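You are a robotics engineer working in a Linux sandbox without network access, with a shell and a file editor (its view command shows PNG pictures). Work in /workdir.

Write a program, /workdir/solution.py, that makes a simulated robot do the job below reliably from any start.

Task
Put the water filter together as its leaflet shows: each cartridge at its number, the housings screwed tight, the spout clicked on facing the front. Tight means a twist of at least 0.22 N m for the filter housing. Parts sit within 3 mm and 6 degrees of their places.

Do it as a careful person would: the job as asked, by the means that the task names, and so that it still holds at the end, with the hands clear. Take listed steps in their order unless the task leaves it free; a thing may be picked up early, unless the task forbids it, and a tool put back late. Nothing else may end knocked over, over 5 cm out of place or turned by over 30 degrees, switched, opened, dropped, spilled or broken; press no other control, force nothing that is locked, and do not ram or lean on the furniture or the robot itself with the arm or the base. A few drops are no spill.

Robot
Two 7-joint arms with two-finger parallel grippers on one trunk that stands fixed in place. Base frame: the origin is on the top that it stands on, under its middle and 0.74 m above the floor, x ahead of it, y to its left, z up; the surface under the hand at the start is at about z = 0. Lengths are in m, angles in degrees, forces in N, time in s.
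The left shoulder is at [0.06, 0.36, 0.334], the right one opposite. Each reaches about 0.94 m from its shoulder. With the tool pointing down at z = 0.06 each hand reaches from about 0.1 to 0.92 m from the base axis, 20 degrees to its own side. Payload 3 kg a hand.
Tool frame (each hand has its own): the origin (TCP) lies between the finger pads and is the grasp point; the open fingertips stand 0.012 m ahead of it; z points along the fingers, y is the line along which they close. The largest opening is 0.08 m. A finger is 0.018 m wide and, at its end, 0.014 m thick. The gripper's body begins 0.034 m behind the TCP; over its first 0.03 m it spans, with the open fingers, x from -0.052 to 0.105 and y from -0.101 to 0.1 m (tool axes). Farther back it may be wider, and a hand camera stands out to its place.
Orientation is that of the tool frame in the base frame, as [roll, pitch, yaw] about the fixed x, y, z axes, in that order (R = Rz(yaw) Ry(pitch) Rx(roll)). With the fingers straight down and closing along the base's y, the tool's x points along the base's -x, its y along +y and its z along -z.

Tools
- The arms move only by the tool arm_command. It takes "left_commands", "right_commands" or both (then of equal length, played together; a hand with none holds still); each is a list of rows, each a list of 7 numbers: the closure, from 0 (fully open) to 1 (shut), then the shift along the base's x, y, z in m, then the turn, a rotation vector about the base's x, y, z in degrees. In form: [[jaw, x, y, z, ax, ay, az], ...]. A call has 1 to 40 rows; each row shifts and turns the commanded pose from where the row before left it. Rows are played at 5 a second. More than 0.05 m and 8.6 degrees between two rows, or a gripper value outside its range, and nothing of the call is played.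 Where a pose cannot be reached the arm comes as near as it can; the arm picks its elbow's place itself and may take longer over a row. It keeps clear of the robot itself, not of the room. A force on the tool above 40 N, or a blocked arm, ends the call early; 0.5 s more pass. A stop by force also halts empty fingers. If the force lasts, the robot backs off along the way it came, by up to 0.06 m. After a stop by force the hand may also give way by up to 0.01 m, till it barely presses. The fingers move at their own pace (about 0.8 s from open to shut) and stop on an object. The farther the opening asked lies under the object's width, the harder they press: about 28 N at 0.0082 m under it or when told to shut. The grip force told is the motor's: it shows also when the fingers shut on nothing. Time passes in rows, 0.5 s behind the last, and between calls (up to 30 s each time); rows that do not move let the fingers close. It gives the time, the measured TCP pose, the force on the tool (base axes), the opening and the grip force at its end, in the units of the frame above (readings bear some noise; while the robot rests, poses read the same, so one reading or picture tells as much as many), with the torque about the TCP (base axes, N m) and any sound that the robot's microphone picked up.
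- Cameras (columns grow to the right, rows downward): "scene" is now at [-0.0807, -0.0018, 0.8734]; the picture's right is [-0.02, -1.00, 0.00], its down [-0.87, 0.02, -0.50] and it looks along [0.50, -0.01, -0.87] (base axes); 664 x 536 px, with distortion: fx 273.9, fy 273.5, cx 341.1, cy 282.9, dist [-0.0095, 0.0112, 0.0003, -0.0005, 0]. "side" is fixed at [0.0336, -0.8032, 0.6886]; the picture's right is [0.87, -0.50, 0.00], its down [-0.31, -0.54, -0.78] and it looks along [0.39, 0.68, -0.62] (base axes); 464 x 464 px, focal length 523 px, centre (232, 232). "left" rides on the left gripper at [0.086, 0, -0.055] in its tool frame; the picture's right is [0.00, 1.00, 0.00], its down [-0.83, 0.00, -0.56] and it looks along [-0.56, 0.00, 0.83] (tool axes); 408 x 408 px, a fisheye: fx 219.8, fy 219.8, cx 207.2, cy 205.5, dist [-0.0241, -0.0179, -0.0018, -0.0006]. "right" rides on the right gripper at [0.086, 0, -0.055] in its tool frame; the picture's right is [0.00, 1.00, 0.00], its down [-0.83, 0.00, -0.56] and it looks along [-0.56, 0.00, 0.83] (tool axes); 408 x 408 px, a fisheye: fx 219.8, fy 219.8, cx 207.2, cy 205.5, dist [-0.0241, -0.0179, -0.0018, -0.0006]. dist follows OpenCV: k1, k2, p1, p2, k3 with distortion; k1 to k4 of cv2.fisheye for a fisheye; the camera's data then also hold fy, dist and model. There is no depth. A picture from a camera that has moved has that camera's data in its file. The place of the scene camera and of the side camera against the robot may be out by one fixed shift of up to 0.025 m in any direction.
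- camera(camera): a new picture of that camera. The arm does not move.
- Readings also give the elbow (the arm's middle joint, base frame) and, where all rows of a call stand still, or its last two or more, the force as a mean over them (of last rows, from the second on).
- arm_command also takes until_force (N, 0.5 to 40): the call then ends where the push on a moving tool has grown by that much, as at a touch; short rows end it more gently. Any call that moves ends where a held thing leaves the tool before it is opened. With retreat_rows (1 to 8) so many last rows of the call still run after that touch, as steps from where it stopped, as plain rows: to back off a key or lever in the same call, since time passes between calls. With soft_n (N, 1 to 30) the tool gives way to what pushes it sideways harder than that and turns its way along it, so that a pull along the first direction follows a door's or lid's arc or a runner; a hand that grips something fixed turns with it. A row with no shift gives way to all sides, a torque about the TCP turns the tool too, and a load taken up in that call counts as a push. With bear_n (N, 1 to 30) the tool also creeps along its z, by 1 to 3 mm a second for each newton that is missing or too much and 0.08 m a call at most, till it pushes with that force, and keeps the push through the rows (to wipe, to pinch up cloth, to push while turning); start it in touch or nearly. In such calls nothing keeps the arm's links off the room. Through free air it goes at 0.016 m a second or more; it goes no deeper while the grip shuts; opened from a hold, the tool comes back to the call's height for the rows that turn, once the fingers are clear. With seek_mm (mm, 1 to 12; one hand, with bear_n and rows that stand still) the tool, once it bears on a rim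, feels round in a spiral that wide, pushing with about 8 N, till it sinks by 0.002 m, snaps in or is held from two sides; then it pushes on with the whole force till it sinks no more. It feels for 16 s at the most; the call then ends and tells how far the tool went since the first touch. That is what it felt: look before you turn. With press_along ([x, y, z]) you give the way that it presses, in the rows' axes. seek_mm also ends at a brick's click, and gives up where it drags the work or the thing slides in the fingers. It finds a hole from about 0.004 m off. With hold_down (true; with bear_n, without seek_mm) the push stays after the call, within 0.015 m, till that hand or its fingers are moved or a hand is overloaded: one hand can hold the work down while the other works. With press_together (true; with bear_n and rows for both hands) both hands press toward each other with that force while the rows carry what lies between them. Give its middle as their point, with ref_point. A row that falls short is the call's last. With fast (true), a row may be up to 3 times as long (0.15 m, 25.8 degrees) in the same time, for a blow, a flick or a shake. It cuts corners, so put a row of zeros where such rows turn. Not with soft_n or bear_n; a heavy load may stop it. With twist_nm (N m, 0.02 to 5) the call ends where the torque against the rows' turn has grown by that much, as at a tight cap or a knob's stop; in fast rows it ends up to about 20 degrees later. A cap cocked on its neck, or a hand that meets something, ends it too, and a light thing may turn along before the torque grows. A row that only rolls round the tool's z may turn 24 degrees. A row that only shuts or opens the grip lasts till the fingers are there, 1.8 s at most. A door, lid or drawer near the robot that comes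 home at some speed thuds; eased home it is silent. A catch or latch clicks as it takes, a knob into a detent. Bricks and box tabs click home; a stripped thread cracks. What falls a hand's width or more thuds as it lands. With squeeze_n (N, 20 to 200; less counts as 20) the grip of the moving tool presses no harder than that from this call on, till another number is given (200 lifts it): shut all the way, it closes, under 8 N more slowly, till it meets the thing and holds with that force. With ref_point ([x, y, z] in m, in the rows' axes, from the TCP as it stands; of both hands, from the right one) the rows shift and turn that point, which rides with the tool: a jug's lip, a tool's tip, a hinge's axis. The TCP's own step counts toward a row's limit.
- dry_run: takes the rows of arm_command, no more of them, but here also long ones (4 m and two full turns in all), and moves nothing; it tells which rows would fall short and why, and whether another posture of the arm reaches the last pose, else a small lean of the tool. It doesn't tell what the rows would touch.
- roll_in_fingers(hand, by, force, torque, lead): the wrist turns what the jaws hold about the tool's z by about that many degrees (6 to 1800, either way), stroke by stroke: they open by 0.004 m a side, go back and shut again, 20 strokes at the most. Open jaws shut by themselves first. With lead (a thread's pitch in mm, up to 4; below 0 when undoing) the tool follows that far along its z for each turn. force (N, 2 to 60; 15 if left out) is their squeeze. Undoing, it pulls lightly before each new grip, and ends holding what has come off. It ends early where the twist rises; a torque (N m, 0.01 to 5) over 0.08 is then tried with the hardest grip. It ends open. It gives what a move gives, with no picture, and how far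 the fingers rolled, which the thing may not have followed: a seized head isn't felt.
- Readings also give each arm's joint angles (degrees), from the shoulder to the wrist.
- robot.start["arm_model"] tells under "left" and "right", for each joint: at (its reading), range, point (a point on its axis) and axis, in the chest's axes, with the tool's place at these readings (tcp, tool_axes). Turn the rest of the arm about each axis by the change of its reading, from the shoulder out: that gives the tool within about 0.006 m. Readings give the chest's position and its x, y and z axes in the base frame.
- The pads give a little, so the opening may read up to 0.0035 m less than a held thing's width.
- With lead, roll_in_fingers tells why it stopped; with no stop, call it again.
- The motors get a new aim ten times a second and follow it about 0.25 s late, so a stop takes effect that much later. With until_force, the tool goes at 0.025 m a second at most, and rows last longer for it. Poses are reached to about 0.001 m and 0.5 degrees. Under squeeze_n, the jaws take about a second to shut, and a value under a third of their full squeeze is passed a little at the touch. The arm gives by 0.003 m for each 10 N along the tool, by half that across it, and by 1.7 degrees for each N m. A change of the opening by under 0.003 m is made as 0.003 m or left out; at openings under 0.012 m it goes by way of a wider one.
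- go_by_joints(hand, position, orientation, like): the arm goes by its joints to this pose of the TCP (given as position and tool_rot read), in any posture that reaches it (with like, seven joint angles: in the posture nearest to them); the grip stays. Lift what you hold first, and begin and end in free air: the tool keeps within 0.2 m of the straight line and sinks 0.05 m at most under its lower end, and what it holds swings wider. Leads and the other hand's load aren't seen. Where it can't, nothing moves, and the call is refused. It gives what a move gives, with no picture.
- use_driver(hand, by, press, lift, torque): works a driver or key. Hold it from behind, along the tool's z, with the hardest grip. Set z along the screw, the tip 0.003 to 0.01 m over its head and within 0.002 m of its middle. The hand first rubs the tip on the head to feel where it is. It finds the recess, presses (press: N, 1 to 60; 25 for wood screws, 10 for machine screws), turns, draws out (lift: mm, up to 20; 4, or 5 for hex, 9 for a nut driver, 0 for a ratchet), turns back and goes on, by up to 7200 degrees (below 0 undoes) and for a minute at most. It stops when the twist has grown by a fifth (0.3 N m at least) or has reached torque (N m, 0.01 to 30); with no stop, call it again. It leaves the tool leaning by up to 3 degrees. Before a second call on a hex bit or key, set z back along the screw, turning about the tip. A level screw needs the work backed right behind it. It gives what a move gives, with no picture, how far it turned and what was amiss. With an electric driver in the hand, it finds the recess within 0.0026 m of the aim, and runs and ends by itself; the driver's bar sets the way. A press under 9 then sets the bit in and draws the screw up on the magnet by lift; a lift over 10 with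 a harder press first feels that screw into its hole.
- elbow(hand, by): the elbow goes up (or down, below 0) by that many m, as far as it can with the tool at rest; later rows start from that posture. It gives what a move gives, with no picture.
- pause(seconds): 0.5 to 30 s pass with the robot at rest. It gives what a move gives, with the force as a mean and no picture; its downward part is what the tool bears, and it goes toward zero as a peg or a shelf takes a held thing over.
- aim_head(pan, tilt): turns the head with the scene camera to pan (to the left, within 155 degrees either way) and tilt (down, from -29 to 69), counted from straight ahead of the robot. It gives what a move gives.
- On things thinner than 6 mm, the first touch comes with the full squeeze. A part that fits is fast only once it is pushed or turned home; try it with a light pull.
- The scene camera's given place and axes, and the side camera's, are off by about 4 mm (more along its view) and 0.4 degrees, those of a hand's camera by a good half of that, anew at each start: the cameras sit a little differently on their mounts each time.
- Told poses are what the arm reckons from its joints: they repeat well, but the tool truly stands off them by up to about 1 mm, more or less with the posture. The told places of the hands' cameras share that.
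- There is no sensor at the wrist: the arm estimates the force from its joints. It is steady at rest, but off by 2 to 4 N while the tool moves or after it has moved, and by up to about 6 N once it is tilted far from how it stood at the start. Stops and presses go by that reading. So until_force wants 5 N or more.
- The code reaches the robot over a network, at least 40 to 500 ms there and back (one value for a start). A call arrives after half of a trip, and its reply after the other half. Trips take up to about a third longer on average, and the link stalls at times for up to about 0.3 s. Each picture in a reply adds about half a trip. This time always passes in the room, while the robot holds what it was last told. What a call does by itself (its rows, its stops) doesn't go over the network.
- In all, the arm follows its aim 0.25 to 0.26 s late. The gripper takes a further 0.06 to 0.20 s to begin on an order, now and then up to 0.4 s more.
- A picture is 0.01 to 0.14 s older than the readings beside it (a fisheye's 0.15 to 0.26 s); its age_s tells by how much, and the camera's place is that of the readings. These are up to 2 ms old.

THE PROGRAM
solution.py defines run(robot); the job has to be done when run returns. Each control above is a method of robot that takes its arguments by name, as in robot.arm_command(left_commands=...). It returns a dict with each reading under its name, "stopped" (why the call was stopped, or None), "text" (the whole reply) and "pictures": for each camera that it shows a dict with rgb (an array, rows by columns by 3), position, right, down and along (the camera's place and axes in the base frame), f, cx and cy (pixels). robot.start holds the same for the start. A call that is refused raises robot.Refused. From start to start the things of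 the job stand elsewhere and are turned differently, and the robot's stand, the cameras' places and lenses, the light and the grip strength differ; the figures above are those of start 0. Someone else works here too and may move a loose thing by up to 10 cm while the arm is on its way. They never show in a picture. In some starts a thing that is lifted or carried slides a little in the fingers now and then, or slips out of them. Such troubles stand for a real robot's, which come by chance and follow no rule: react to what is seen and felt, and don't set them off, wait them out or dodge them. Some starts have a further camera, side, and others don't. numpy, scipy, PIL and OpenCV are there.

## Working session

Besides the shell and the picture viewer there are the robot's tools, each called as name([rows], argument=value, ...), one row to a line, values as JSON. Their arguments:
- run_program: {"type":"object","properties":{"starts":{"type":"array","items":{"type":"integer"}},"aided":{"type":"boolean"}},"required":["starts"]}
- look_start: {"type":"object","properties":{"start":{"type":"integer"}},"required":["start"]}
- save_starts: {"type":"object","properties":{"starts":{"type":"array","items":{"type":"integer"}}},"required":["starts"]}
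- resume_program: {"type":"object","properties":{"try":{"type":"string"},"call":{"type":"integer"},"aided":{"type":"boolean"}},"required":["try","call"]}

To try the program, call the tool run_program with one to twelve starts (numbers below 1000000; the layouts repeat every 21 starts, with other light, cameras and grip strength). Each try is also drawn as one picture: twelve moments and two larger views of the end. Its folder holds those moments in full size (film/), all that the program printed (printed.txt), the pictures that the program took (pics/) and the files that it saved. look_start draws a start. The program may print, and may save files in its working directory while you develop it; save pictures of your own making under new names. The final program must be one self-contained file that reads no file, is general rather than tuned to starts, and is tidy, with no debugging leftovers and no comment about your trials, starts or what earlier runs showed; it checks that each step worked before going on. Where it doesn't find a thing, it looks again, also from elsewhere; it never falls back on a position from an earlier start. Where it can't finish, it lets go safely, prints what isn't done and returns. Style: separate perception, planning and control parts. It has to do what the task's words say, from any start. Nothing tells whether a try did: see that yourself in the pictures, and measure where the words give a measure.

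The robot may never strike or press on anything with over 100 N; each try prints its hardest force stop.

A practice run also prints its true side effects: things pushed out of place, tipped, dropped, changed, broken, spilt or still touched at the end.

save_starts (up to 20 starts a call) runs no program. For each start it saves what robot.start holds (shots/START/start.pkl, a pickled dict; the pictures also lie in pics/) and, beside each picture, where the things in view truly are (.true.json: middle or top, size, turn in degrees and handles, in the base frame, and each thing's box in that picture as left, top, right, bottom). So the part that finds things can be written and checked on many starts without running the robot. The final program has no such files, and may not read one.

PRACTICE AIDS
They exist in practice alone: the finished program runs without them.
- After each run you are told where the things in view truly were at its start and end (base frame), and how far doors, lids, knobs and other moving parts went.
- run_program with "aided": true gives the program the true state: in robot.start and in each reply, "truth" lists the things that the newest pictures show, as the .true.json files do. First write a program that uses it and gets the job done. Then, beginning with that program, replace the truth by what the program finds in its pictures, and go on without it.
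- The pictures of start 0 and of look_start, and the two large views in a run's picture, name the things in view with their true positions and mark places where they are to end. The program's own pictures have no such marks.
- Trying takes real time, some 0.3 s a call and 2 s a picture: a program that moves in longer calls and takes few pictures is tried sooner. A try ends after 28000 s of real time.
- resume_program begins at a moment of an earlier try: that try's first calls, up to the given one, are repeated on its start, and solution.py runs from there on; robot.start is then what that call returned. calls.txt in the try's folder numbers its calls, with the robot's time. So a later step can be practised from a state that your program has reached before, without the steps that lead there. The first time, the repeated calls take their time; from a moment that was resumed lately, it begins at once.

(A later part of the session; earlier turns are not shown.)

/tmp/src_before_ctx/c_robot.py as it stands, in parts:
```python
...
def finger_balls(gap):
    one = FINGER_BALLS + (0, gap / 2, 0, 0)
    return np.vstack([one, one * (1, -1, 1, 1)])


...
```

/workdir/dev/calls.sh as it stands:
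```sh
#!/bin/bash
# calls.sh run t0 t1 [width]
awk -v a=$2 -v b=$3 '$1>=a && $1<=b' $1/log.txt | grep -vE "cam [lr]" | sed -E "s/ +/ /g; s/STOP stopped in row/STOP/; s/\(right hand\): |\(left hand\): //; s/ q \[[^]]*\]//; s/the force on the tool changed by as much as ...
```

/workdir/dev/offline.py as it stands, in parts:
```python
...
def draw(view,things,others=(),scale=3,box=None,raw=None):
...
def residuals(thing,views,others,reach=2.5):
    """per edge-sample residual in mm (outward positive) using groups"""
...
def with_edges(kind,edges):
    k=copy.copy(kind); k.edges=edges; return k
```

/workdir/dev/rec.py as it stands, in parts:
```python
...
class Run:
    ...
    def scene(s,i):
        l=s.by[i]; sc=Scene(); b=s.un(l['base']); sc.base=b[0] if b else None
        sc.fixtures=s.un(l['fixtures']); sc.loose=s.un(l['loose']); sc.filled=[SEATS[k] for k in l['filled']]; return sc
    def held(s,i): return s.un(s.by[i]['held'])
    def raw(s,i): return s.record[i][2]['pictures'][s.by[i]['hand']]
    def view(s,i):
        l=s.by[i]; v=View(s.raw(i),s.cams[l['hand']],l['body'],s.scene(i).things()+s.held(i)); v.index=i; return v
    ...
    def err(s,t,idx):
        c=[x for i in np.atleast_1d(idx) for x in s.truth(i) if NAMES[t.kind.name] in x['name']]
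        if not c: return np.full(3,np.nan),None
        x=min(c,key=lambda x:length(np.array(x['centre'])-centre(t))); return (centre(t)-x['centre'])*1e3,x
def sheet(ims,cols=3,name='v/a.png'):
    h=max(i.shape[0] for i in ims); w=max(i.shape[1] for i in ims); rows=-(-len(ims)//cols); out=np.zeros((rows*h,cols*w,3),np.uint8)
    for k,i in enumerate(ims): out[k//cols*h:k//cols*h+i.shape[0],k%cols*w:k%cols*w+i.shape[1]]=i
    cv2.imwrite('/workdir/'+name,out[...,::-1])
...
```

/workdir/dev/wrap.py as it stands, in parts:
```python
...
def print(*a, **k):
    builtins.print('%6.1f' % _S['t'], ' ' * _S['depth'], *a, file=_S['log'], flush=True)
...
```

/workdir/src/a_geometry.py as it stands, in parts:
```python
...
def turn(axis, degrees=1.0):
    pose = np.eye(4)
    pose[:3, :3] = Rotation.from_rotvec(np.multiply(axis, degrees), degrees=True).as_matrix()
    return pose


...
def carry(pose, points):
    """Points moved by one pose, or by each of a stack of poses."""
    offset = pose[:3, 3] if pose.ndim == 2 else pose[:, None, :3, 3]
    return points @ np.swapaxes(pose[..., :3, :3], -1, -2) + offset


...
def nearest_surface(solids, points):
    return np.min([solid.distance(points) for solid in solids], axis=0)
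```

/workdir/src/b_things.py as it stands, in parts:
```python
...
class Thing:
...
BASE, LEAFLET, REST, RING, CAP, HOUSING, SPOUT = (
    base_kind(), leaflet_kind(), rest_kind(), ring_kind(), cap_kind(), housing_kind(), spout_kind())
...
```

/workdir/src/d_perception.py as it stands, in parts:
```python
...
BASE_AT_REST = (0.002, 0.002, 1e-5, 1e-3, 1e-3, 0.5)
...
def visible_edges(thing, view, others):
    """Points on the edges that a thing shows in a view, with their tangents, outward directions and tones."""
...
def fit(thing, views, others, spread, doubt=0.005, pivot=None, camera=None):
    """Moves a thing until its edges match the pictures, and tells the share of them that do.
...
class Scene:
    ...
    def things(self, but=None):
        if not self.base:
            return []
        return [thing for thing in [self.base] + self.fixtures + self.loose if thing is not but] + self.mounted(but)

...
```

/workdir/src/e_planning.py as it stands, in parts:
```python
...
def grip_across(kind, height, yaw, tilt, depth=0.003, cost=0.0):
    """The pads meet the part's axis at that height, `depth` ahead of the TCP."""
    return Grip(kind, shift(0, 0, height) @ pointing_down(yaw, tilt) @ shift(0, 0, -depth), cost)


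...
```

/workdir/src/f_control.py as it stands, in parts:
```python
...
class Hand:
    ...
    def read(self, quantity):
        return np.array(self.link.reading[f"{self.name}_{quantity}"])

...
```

resume_program(try="037_start10", call=613, aided=true)

```text
start 10: the program ran to its end; ended at 1110 s after 17 calls; force stops 0; side effects: none; picture: runs/039_start10/film.png
truly, at the start (base frame, m): sealing ring middle [0.313, 0.279, 0.021], turned -89.0 degrees; sediment cartridge middle [0.337, 0.412, 0.048], turned -169.0 degrees; end cap middle [0.382, -0.35, 0.007], turned -81.0 degrees; sealing ring middle [0.385, 0.28, 0.021], turned -89.0 degrees; carbon cartridge middle [0.216, 0.278, 0.048], turned 29.0 degrees; end cap middle [0.18, -0.111, 0.007], turned 151.0 degrees; sealing ring middle [0.457, 0.281, 0.021], turned -89.0 degrees; block cartridge middle [0.343, 0.533, 0.048], turned 118.0 degrees; end cap middle [0.547, -0.281, 0.007], turned 50.0 degrees; filter housing middle [0.273, -0.164, 0.052], turned -81.0 degrees; filter housing middle [0.383, -0.195, 0.026], turned -112.0 degrees; filter housing middle [0.468, -0.06, 0.052], turned -59.0 degrees; filter spout middle [0.451, 0.044, 0.031], turned -147.0 degrees; filter leaflet middle [0.655, 0.107, 0.133], turned -93.0 degrees; seal rest middle [0.385, 0.28, 0.009], turned -89.0 degrees; water filter base middle [0.32, 0.057, 0.03], turned -90.0 degrees
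truly, at the end (base frame, m): sealing ring middle [0.319, -0.018, 0.04], turned -46.0 degrees; sediment cartridge middle [0.319, 0.162, 0.086], turned 162.0 degrees; end cap middle [0.319, 0.072, 0.132], turned -20.0 degrees; sealing ring middle [0.318, 0.073, 0.04], turned -94.0 degrees; carbon cartridge middle [0.319, 0.072, 0.086], turned 46.0 degrees; sealing ring middle [0.319, 0.162, 0.04], turned -129.0 degrees; block cartridge middle [0.319, -0.018, 0.086], turned 41.0 degrees; end cap middle [0.319, 0.162, 0.132], turned 111.0 degrees; filter housing middle [0.318, 0.072, 0.095], turned -59.0 degrees; filter housing middle [0.318, -0.018, 0.095], turned -163.0 degrees; filter housing middle [0.318, 0.162, 0.095], turned -37.0 degrees; filter spout middle [0.294, -0.079, 0.069], turned -97.0 degrees; water filter base middle [0.318, 0.057, 0.03], turned -90.0 degrees; seal rest middle [0.384, 0.28, 0.009], turned -89.0 degrees; filter leaflet middle [0.655, 0.107, 0.133], turned -93.0 degrees
start [([0.294, -0.079, 0.069], -97.0), ([0.318, 0.057, 0.03], -90.0)] [ 0.3159 -0.0828  0.1608] -29.8 0.0377 [1.  0.  0.4] -0.14 
3 [([0.294, -0.079, 0.069], -97.0), ([0.318, 0.057, 0.03], -90.0)] [ 0.3161 -0.0829  0.1607] -27.2 0.0 [1.3 0.4 0. ] -0.09 
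3 [([0.294, -0.079, 0.069], -97.0), ([0.318, 0.057, 0.03], -90.0)] [ 0.3162 -0.083   0.1607] -24.2 0.0 [ 1.1 -0.4 -1. ] -0.12 
3 [([0.294, -0.079, 0.069], -97.0), ([0.318, 0.057, 0.03], -90.0)] [ 0.3164 -0.0839  0.1607] -21.1 0.0 [ 0.9 -0.2  0. ] -0.11 
3 [([0.294, -0.079, 0.069], -97.0), ([0.318, 0.057, 0.03], -90.0)] [ 0.3163 -0.0838  0.1607] -17.9 0.0 [ 0.5 -1.1 -0.6] -0.14 
3 [([0.294, -0.079, 0.069], -97.0), ([0.318, 0.057, 0.03], -90.0)] [ 0.3164 -0.0838  0.1607] -15.3 0.0 [ 1.4 -0.6  0.2] -0.11 
-5 [([0.294, -0.079, 0.069], -97.0), ([0.318, 0.057, 0.03], -90.0)] [ 0.3162 -0.0837  0.161 ] -20.0 0.0 [1.2 0.1 0.5] -0.12 
-5 [([0.294, -0.079, 0.069], -97.0), ([0.318, 0.057, 0.03], -90.0)] [ 0.3162 -0.0837  0.1609] -24.9 0.0 [ 0.7 -0.1  0.3] -0.14 
-5 [([0.294, -0.079, 0.069], -97.0), ([0.318, 0.057, 0.03], -90.0)] [ 0.3162 -0.0838  0.1608] -29.9 0.0 [ 0.6 -0.6  1.8] -0.15 
-5 [([0.294, -0.079, 0.069], -97.0), ([0.318, 0.057, 0.03], -90.0)] [ 0.3158 -0.0827  0.1617] -35.1 0.0 [ 1.2 -1.   0.2] -0.2 
-5 [([0.294, -0.079, 0.069], -97.0), ([0.318, 0.057, 0.03], -90.0)] [ 0.3158 -0.0828  0.1615] -39.9 0.0 [ 0.5 -1.4 -0.1] -0.11 
up [([0.294, -0.079, 0.069], -97.0), ([0.318, 0.057, 0.03], -90.0)] [ 0.3155 -0.0831  0.1628] -39.9 0.0 [ 0.5 -1.3  0. ] -0.21 
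up [([0.294, -0.079, 0.069], -97.0), ([0.318, 0.057, 0.03], -90.0)] [ 0.3156 -0.0831  0.1648] -39.9 0.0 [ 0.4 -2.2 -0.5] -0.24 
up [([0.294, -0.079, 0.069], -97.0), ([0.318, 0.057, 0.03], -90.0)] [ 0.3158 -0.083   0.1667] -39.9 0.0 [ 0.  -1.6 -0.4] -0.32 
up [([0.294, -0.079, 0.069], -97.0), ([0.318, 0.057, 0.03], -90.0)] [ 0.3161 -0.083   0.1691] -39.9 0.0 [-0.4 -1.  -0.4] -0.31 
up [([0.294, -0.079, 0.069], -97.0), ([0.318, 0.057, 0.03], -90.0)] [ 0.3162 -0.0829  0.1707] -39.9 0.0 [ 0.1 -0.3 -0.5] -0.31 
up [([0.294, -0.079, 0.069], -97.0), ([0.318, 0.057, 0.03], -90.0)] [ 0.3161 -0.083   0.1729] -39.9 0.0 [ 0.2  0.  -0.6] -0.31 
up [([0.294, -0.079, 0.069], -97.0), ([0.318, 0.057, 0.03], -90.0)] [ 0.316  -0.0829  0.1753] -39.9 0.0 [-0.1  0.3 -0.6] -0.28
```

```bash
cd /workdir && grep -nE "^ *(60[6-9]|61[0-4])\b" runs/037_start10/calls.txt | cut -c1-120; grep -E "^ *(36[1-5])\b" runs/037_start5/calls.txt | cut -c1-120
```

```text
606:606 1069.8 s arm_command
607:607 1071.4 s arm_command
608:608 1076.5 s arm_command
609:609 1077.4 s arm_command
610:610 1079.0 s arm_command
611:611 1080.2 s arm_command
612:612 1081.6 s arm_command
613:613 1083.3 s go_by_joints
614:614 1083.4 s dry_run
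361 592.7 s arm_command
362 593.7 s arm_command
363 596.8 s arm_command
364 598.3 s arm_command
365 604.4 s arm_command
```

resume_program(try="037_start10", call=610, aided=true)

```text
start 10: the program ran to its end; ended at 1105 s after 17 calls; force stops 0; side effects: filter spout is still touched; picture: runs/040_start10/film.png
truly, at the start (base frame, m): sealing ring middle [0.313, 0.279, 0.021], turned -89.0 degrees; sediment cartridge middle [0.337, 0.412, 0.048], turned -169.0 degrees; end cap middle [0.382, -0.35, 0.007], turned -81.0 degrees; sealing ring middle [0.385, 0.28, 0.021], turned -89.0 degrees; carbon cartridge middle [0.216, 0.278, 0.048], turned 29.0 degrees; end cap middle [0.18, -0.111, 0.007], turned 151.0 degrees; sealing ring middle [0.457, 0.281, 0.021], turned -89.0 degrees; block cartridge middle [0.343, 0.533, 0.048], turned 118.0 degrees; end cap middle [0.547, -0.281, 0.007], turned 50.0 degrees; filter housing middle [0.273, -0.164, 0.052], turned -81.0 degrees; filter housing middle [0.383, -0.195, 0.026], turned -112.0 degrees; filter housing middle [0.468, -0.06, 0.052], turned -59.0 degrees; filter spout middle [0.451, 0.044, 0.031], turned -147.0 degrees; filter leaflet middle [0.655, 0.107, 0.133], turned -93.0 degrees; seal rest middle [0.385, 0.28, 0.009], turned -89.0 degrees; water filter base middle [0.32, 0.057, 0.03], turned -90.0 degrees
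truly, at the end (base frame, m): sealing ring middle [0.316, -0.016, 0.047], turned -46.0 degrees; sediment cartridge middle [0.319, 0.165, 0.087], turned 161.0 degrees; end cap middle [0.318, 0.076, 0.136], turned -21.0 degrees; sealing ring middle [0.316, 0.074, 0.044], turned -95.0 degrees; carbon cartridge middle [0.317, 0.075, 0.089], turned 46.0 degrees; sealing ring middle [0.318, 0.164, 0.042], turned -129.0 degrees; block cartridge middle [0.316, -0.015, 0.092], turned 40.0 degrees; end cap middle [0.319, 0.167, 0.133], turned 110.0 degrees; filter housing middle [0.317, 0.075, 0.099], turned -60.0 degrees; filter housing middle [0.315, -0.014, 0.101], turned -164.0 degrees; filter housing middle [0.318, 0.165, 0.096], turned -38.0 degrees; filter spout middle [0.29, -0.076, 0.078], turned -98.0 degrees; water filter base middle [0.316, 0.059, 0.034], turned -91.0 degrees; filter leaflet middle [0.655, 0.107, 0.133], turned -93.0 degrees; seal rest middle [0.384, 0.28, 0.009], turned -89.0 degrees
start [([0.294, -0.079, 0.069], -97.0), ([0.318, 0.057, 0.03], -90.0)] [ 0.3195 -0.0835  0.0889] -45.7 0.0216 [-0.4 -1.1 -1.3] -0.06 
3 [([0.294, -0.079, 0.069], -97.0), ([0.318, 0.057, 0.03], -90.0)] [ 0.3198 -0.0837  0.0889] -43.9 0.0216 [-1.1 -1.5 -1.6] -0.63 
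3 [([0.294, -0.079, 0.069], -97.0), ([0.318, 0.057, 0.03], -90.0)] [ 0.3198 -0.0835  0.0889] -40.8 0.0218 [-2.  -1.3 -1. ] -0.52 
3 [([0.294, -0.079, 0.069], -97.0), ([0.318, 0.057, 0.03], -90.0)] [ 0.32   -0.0836  0.0888] -37.7 0.0218 [ 2.3 -0.3 -1.7] -0.53 
3 [([0.294, -0.079, 0.069], -97.0), ([0.318, 0.057, 0.03], -90.0)] [ 0.3207 -0.0834  0.089 ] -34.3 0.0216 [ 5.5  0.1 -2. ] -0.31 
3 [([0.294, -0.079, 0.069], -97.0), ([0.318, 0.057, 0.03], -90.0)] [ 0.3212 -0.0837  0.0889] -31.3 0.0213 [ 6.  -1.  -1.7] -0.26 
-5 [([0.294, -0.079, 0.069], -98.0), ([0.318, 0.057, 0.03], -90.0)] [ 0.3207 -0.0836  0.0887] -34.7 0.0216 [5.9 0.7 0. ] 0.43 
-5 [([0.294, -0.079, 0.069], -98.0), ([0.318, 0.057, 0.03], -90.0)] [ 0.3211 -0.0843  0.0891] -39.8 0.0216 [ 3.9 -4.6 -0.9] 0.3 
-5 [([0.294, -0.079, 0.069], -98.0), ([0.318, 0.057, 0.03], -90.0)] [ 0.3212 -0.0851  0.0891] -44.9 0.0213 [ 7.9 -4.3 -2.6] 0.07 
-5 [([0.294, -0.079, 0.069], -98.0), ([0.318, 0.057, 0.03], -90.0)] [ 0.3211 -0.086   0.0892] -50.1 0.0208 [ 8.3 -6.6 -3.1] 0.11 
-5 [([0.293, -0.079, 0.069], -98.0), ([0.318, 0.057, 0.03], -90.0)] [ 0.3201 -0.0868  0.0892] -54.6 0.0211 [ 6.7 -5.4 -1.4] 0.49 
up [([0.291, -0.078, 0.069], -98.0), ([0.317, 0.057, 0.03], -91.0)] [ 0.3188 -0.0866  0.089 ] -55.0 0.0211 [ 4.4 -7.2 -6.7] 0.23 
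up [([0.291, -0.078, 0.069], -98.0), ([0.317, 0.057, 0.03], -91.0)] [ 0.3181 -0.0865  0.089 ] -55.2 0.0211 [  2.3  -5.  -11.5] 0.14 
up [([0.29, -0.078, 0.071], -98.0), ([0.316, 0.058, 0.031], -91.0)] [ 0.3169 -0.0861  0.0902] -55.5 0.0211 [  1.3  -4.1 -13.9] 0.1 
up [([0.289, -0.077, 0.072], -98.0), ([0.316, 0.058, 0.031], -91.0)] [ 0.3167 -0.0856  0.092 ] -55.5 0.0211 [  0.7  -1.6 -15.4] -0.01 
up [([0.289, -0.077, 0.074], -99.0), ([0.316, 0.058, 0.032], -91.0)] [ 0.3168 -0.0849  0.0934] -55.6 0.0211 [  0.7  -2.3 -16.1] -0.11 
up [([0.29, -0.076, 0.076], -98.0), ([0.316, 0.058, 0.034], -91.0)] [ 0.3171 -0.0839  0.0963] -55.5 0.0211 [ -1.5  -1.1 -16.2] 0.01 
up [([0.29, -0.076, 0.078], -98.0), ([0.316, 0.059, 0.034], -91.0)] [ 0.3176 -0.0835  0.0974] -55.5 0.0211 [ -1.2   1.2 -17.5] -0.02
```

```bash
cd /workdir && f(){ dev/calls.sh runs/$1 $2 $3 ${4:-150} | grep -vE "track_base|> (pick_up|recover|insert|lower)|go_ [lr] ->" ; echo; }; f 037_start10 808 836 | grep -vE "^[0-9.]+ \. #"; f 037_start5 860 942 | grep -vE "^ *[0-9.]+ \. #"; f 037_start2 416 424| grep -vE "^ *[0-9.]+ \. #"; f 037_start2 905 919; f 037_start8 752 768
```

```text
 808.4 . #488 arm r 1 x [0] -> [459.5 -420.2 360.] [179.8 -22. 180.] F [0.4 -0.8 -0.2] Mz -0.19 gap 69.9 0.0 
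 812.4 = track housing at [381.7 -194.3 26.] lean 90.0 | err [-1.3 0.7 -0.] tt 90 (0.2s)
 816.2 . #493 arm r 14 x [24. 110.8 -109.3 -0.2 -0.1 0.6] -> [360.5 -268.2 68.3] [-167.3 -44.4 60.4] F [-0.4 0.1 -1.3] Mz -0.09 gap 69.9 0.1 
 816.2 = track housing at [329.3 -236.9 26.] lean 90.0 | err [0.3 1.1 0.] tt 90 (0.4s)
 816.2 housing 3: the housing has moved
 819.3 . #495 arm r 6 x [-19.6 -94.4 93.7 0] -> [341.4 -361.7 162.4] [-167.3 -44.3 60.4] F [0.5 -0.4 -1.6] Mz -0.25 gap 69.9 0.1 
 819.3 = next_pick <right [311.5 -267.3 28.7] tilt -24 yaw 60 cost 463> (3.9s)
 830.5 !! refused go_by_joints it found no way there; nothing moved
 832.2 !! refused go_by_joints it found no way there; nothing moved
 833.3 !! refused go_by_joints it found no way there; nothing moved
 833.3 housing 3: go_by_joints was refused: it found no way there; nothing moved
 833.3 = next_pick <left [326.7 -241.4 29.] tilt -0 yaw -120 cost 122> (8.6s)

 863.4 !! dry left hand would fall short: row 1 (row 1: the arm would meet the robots body; short by 0.123 m and 0.0 degrees; another posture of the a
 863.4 housing 3: the left arm cannot make its reach
 863.4 = next_pick <right [161.2 86. 29.] tilt 0 yaw 75 cost 115> (10.0s)
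 884.0 = track housing at [141.9 86.3 26.] lean 90.0 | err [1.9 -0.7 -0.] tt 90 (0.2s)
 884.0 housing 3: the housing has moved
 884.0 = next_pick <right [142.8 91.4 29.] tilt -0 yaw 80 cost 133> (8.8s)
 894.7 = track housing at [140.1 86.5 26.] lean 90.0 | err [0.1 -0.5 -0.] tt 90 (0.2s)
 898.0 = track housing at [140.2 86.6 26.] lean 90.0 | err [0.2 -0.4 -0.] tt 90 (0.2s)
 905.9 = check_load in tool [6.2 0.1 3.1] [-57.3 -0.2] housing at [139.7 86. 175.8] lean 90.0 | err [0.7 -1. -0.2] tt 90 (0.1s)
 905.9 = next_place <right [161.7 86. 29.] tilt 0 yaw 75 cost 84> False (4.5s)
 905.9 > set_down <right [161.7 86. 29.] tilt 0 yaw 75 cost 84>
 905.9 = check_load in tool [6.2 0. 3.3] [-57.3 -0.3] housing at [139.7 85.9 175.6] lean 90.0 | err [0.7 -1.1 0.6] tt 90 (0.1s)
 919.4 = next_pick <left [169. 114.3 28.7] tilt 24 yaw 75 cost 357> (10.8s)
 940.0 !! dry left hand would fall short: row 1 (row 1: the arm would meet the robots body; short by 0.123 m and 0.0 degrees; another posture of the a
 940.0 housing 3: the left arm cannot make its reach
 940.0 > survey 

 420.0 = track cap at [153.2 -118.1 7.] lean 0.0 | err [-0.8 -0.1 -0.] tt 0 (0.2s)
 423.6 = track cap at [137.2 -49.8 7.] lean 0.0 | err [0.2 0.2 -0.] tt 0 (0.3s)
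 423.6 cap 1: the cap has moved

 906.3 . #506 arm r 11 x [2.2 -53.1 -109.9 0.4 0.2 -0.8] -> [331.2 -164. 68.7] [170.2 -23.5 -67.5] F [-0.5 -0.2 -0.3] Mz -0.04 gap 70.2 0.1 
 906.3 = track housing at [340.9 -216.2 26.] lean 90.0 | err [-0.1 -1.2 -0.] tt 90 (0.2s)
 909.3 . #508 arm r 9 x [-1.5 -18.9 -40. -0.2 -0. 0.8] {until_force: 9} -> [329.7 -182.1 29.] [170.2 -23.5 -67.1] F [2.4 0.1 0.4] Mz -0.1 gap 70.2 0.0
 911.1 . #509 arm r 1 x [0] {squeeze_n: 40} -> [329.5 -182. 29.1] [170.2 -23.5 -66.8] F [0.8 0.3 0.2] Mz -0.03 gap 50.7 43.8 
 914.0 . #510 arm r 11 x [0.3 71.7 150] -> [329.7 -110.4 179.3] [170.2 -23.5 -66.8] F [0.9 -1. -2.9] Mz -0.3 gap 50.7 43.8 
 914.0 = check_load in tool [31.7 0.3 17.9] [-52.7 0.3] housing at [340.9 -144.9 175.8] lean 90.5 | err [-0.1 -0.9 -0.2] tt 90 (0.1s)
 914.0 = next_place <right [270.4 -71.1 131.2] tilt -67 yaw 129 cost 157> True (0.1s)
 918.7 = check_load in tool [30.4 0.3 17.] [-52.7 0.2] housing at [268. -68.3 223.5] lean 0.1 | err [-0. -0.3 0.5] tt 0 (0.1s)
 918.7 housing 3: the base is not where it was
 918.7 > survey 

 753.2 = track housing at [233.6 -307.7 26.] lean 90.0 | err [-0.4 0.3 -0.] tt 90 (0.1s)
 757.7 . #447 arm r 14 x [-78.3 79.2 -111. -0.2 0.2 -0.1] -> [287.1 -360.6 68.1] [-179.3 -45. 134.5] F [-1.9 2.1 1.4] Mz 0.25 gap 70.0 0.1 
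 757.7 = track housing at [234.3 -308. 26.] lean 90.0 | err [0.3 0. -0.] tt 90 (0.2s)
 761.0 . #449 arm r 12 x [-27.3 27.1 -40. 0.3 -0.4 -0.] {until_force: 9} -> [260. -332.9 27.7] [179.7 -45.1 135.2] F [-2.3 3.1 2.4] Mz 0.25 gap 70.0 0
 762.7 . #450 arm r 1 x [0] {squeeze_n: 40} -> [259.9 -333.1 27.6] [179.7 -45.1 135.1] F [-2.3 3.1 1.7] Mz 0.29 gap 51.7 41.3 
 764.3 . #451 arm r 14 x [105.9 -106.3 150] -> [303.2 -375.9 88.3] [179.7 -44.8 135.1] F [-2.8 3. 1.3] Mz -0.22 gap 0.0 13.8 STOP 6 the held thing lef
 764.3 housing 3: the right hand was stopped: stopped in row 6 the held thing left the tool
 765.9 . #452 arm r 5 x [51.5 -52. 73.7 0] -> [354.5 -427.5 161.9] [179.7 -44.9 135.1] F [-2.6 2.3 0.8] Mz -0.04 gap 0.0 31.4 
 765.9 > survey 
```

```bash
cd /workdir && export OPENBLAS_NUM_THREADS=1 && cat > /tmp/a.py <<'E'
exec(open('/workdir/dev/rec.py').read())
for h in (0.047,0.04):
  for tilt in (0,25,40,-25):
    out=[]
    for yaw in (20,25,30,35,40,45):
        g=grip_across(SPOUT,h,-yaw,tilt,0.005); b=finger_balls(0.0212); out.append((nearest_surface(SPOUT.solids[2:],carry(g.tool,b[:,:3]))-b[:,3]).min()*1e3)
    print(h,tilt,np.round(out,1))
R=Run('runs/037_start2'); i=[l['index'] for l in R.looks if l['stack'] and 'insert housing 3' in l['stack'][-1]][0]
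v=R.view(i); sc=R.scene(i); b,s=fit(sc.base,[v],sc.things(but=sc.base)+R.held(i),BASE_AT_REST,0.003); print(i,s,len(visible_edges(sc.base,v,sc.things(but=sc.base)+R.held(i))[0]))
ims=[draw(v,[sc.base],sc.things()+R.held(i),scale=1.5,raw=R.raw(i)['rgb'])]
# spout residuals at the true pose
groups={}; k=0
for name,n in (('foot',28),('collar',4),('body',12),('tube',30),('collar top',18),('top',18)): groups[name]=SPOUT.edges[k:k+n]; k+=n
print(k,len(SPOUT.edges)); res={n:[] for n in groups}
for run in sorted(glob.glob('runs/026_*')+glob.glob('runs/037_*')):
    R=Run(run)
    for l in R.looks:
        if l['held'] and l['held'][0][0]=='spout':
            t=R.held(l['index'])[0]; e,x=R.err(t,l['index'])
            if x is None or x['tilt']>3: continue
            P=turn(Z,x['yaw']+90); P[:3,3]=np.array(x['centre'])-P[:3,:3]@(-0.0245,0,0.0315); v=R.view(l['index'])
            for n,g in groups.items():
                r=residuals(Thing(with_edges(SPOUT,g),P),[v],[],5)
                r=r[r[:,1]>0.3] if len(r) else r
                if len(r)>2: res[n].append(np.median(r[:,0]))
            if run[-1] in '25' and 'insert' in l['stack'][-1]: ims.append(draw(v,[Thing(SPOUT,P)],scale=3,box=(t.middle,100),raw=R.raw(l['index'])['rgb']))
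for n in res: print(n,np.round(res[n],1))
sheet(ims[:1]+ims[-3:],2)
E
python /tmp/a.py
```

```text
0.047 0 [ 4.8  3.8  2.9  1.8  0.6 -0.6]
0.047 25 [4.8 3.9 3.  2.1 1.1 0.1]
0.047 40 [ 4.6  3.7  2.7  1.7  0.7 -0.4]
0.047 -25 [ 3.5  2.4  1.2 -0.  -1.3 -2.7]
0.04 0 [5.  4.1 3.2 2.3 1.3 0.3]
0.04 25 [6.5 5.6 4.7 3.7 2.8 1.9]
0.04 40 [7.5 6.8 6.  5.2 4.3 3.4]
0.04 -25 [ 4.1  2.6  1.1 -0.6 -2.2 -4. ]
515 0.31047514123839837 11
110 110
foot [-0.6  0.4  0.5  0.2 -0.5  0.2 -0.1  0.5 -0.4 -0.7 -0.8 -0.9 -0.2 -0.7  0.1  0.4 -0.  -0.4 -0.7  0.5 -2.  -0.2 -0.4  0.9 -0.4 -0.7]
collar [-0.2  0.1 -0.1  0.5 -0.4  0.3  0.1  0.5  0.8  0.1  0.2 -0.9 -0.3 -0.7  0.2  0.1  0.1  0.1  0.5  0.3  0.2  0.1 -0.   0.9 -0.2 -0.5]
body [ 0.2  0.5  0.2  0.6  0.3  1.1  0.  -0.4 -0.   0.6  0.2  0.6  0.8  0.8  0.8 -0.7  0.3 -0.1 -0.7 -0.2  0.6  0.4  0.5]
tube [-0.4 -0.2  0.   0.1  0.3 -0.3 -0.5 -0.1 -0.6  0.6 -0.4 -0.4 -0.2  0.1  0.1  0.1 -0.4  0.  -0.3 -0.4]
collar top [ 0.8  1.   0.4  0.4  0.1  0.2  0.4  0.9 -0.3 -0.4 -0.2 -0.3  0.7 -0.1  0.8  1.5  1.1  0.8 -0.   0.6  0.6  0.6  0.2  0.9  0.6  0.2]
top [ 0.3  0.   0.   0.2  0.2 -0.2 -1.3 -1.5 -0.7  0.   0.  -0.1  0.3 -0.6  0.4 -0.3  0.4  0.3  0.3  0.4  0.2  0.1 -0.1 -0.  -0.2  0. ]
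```

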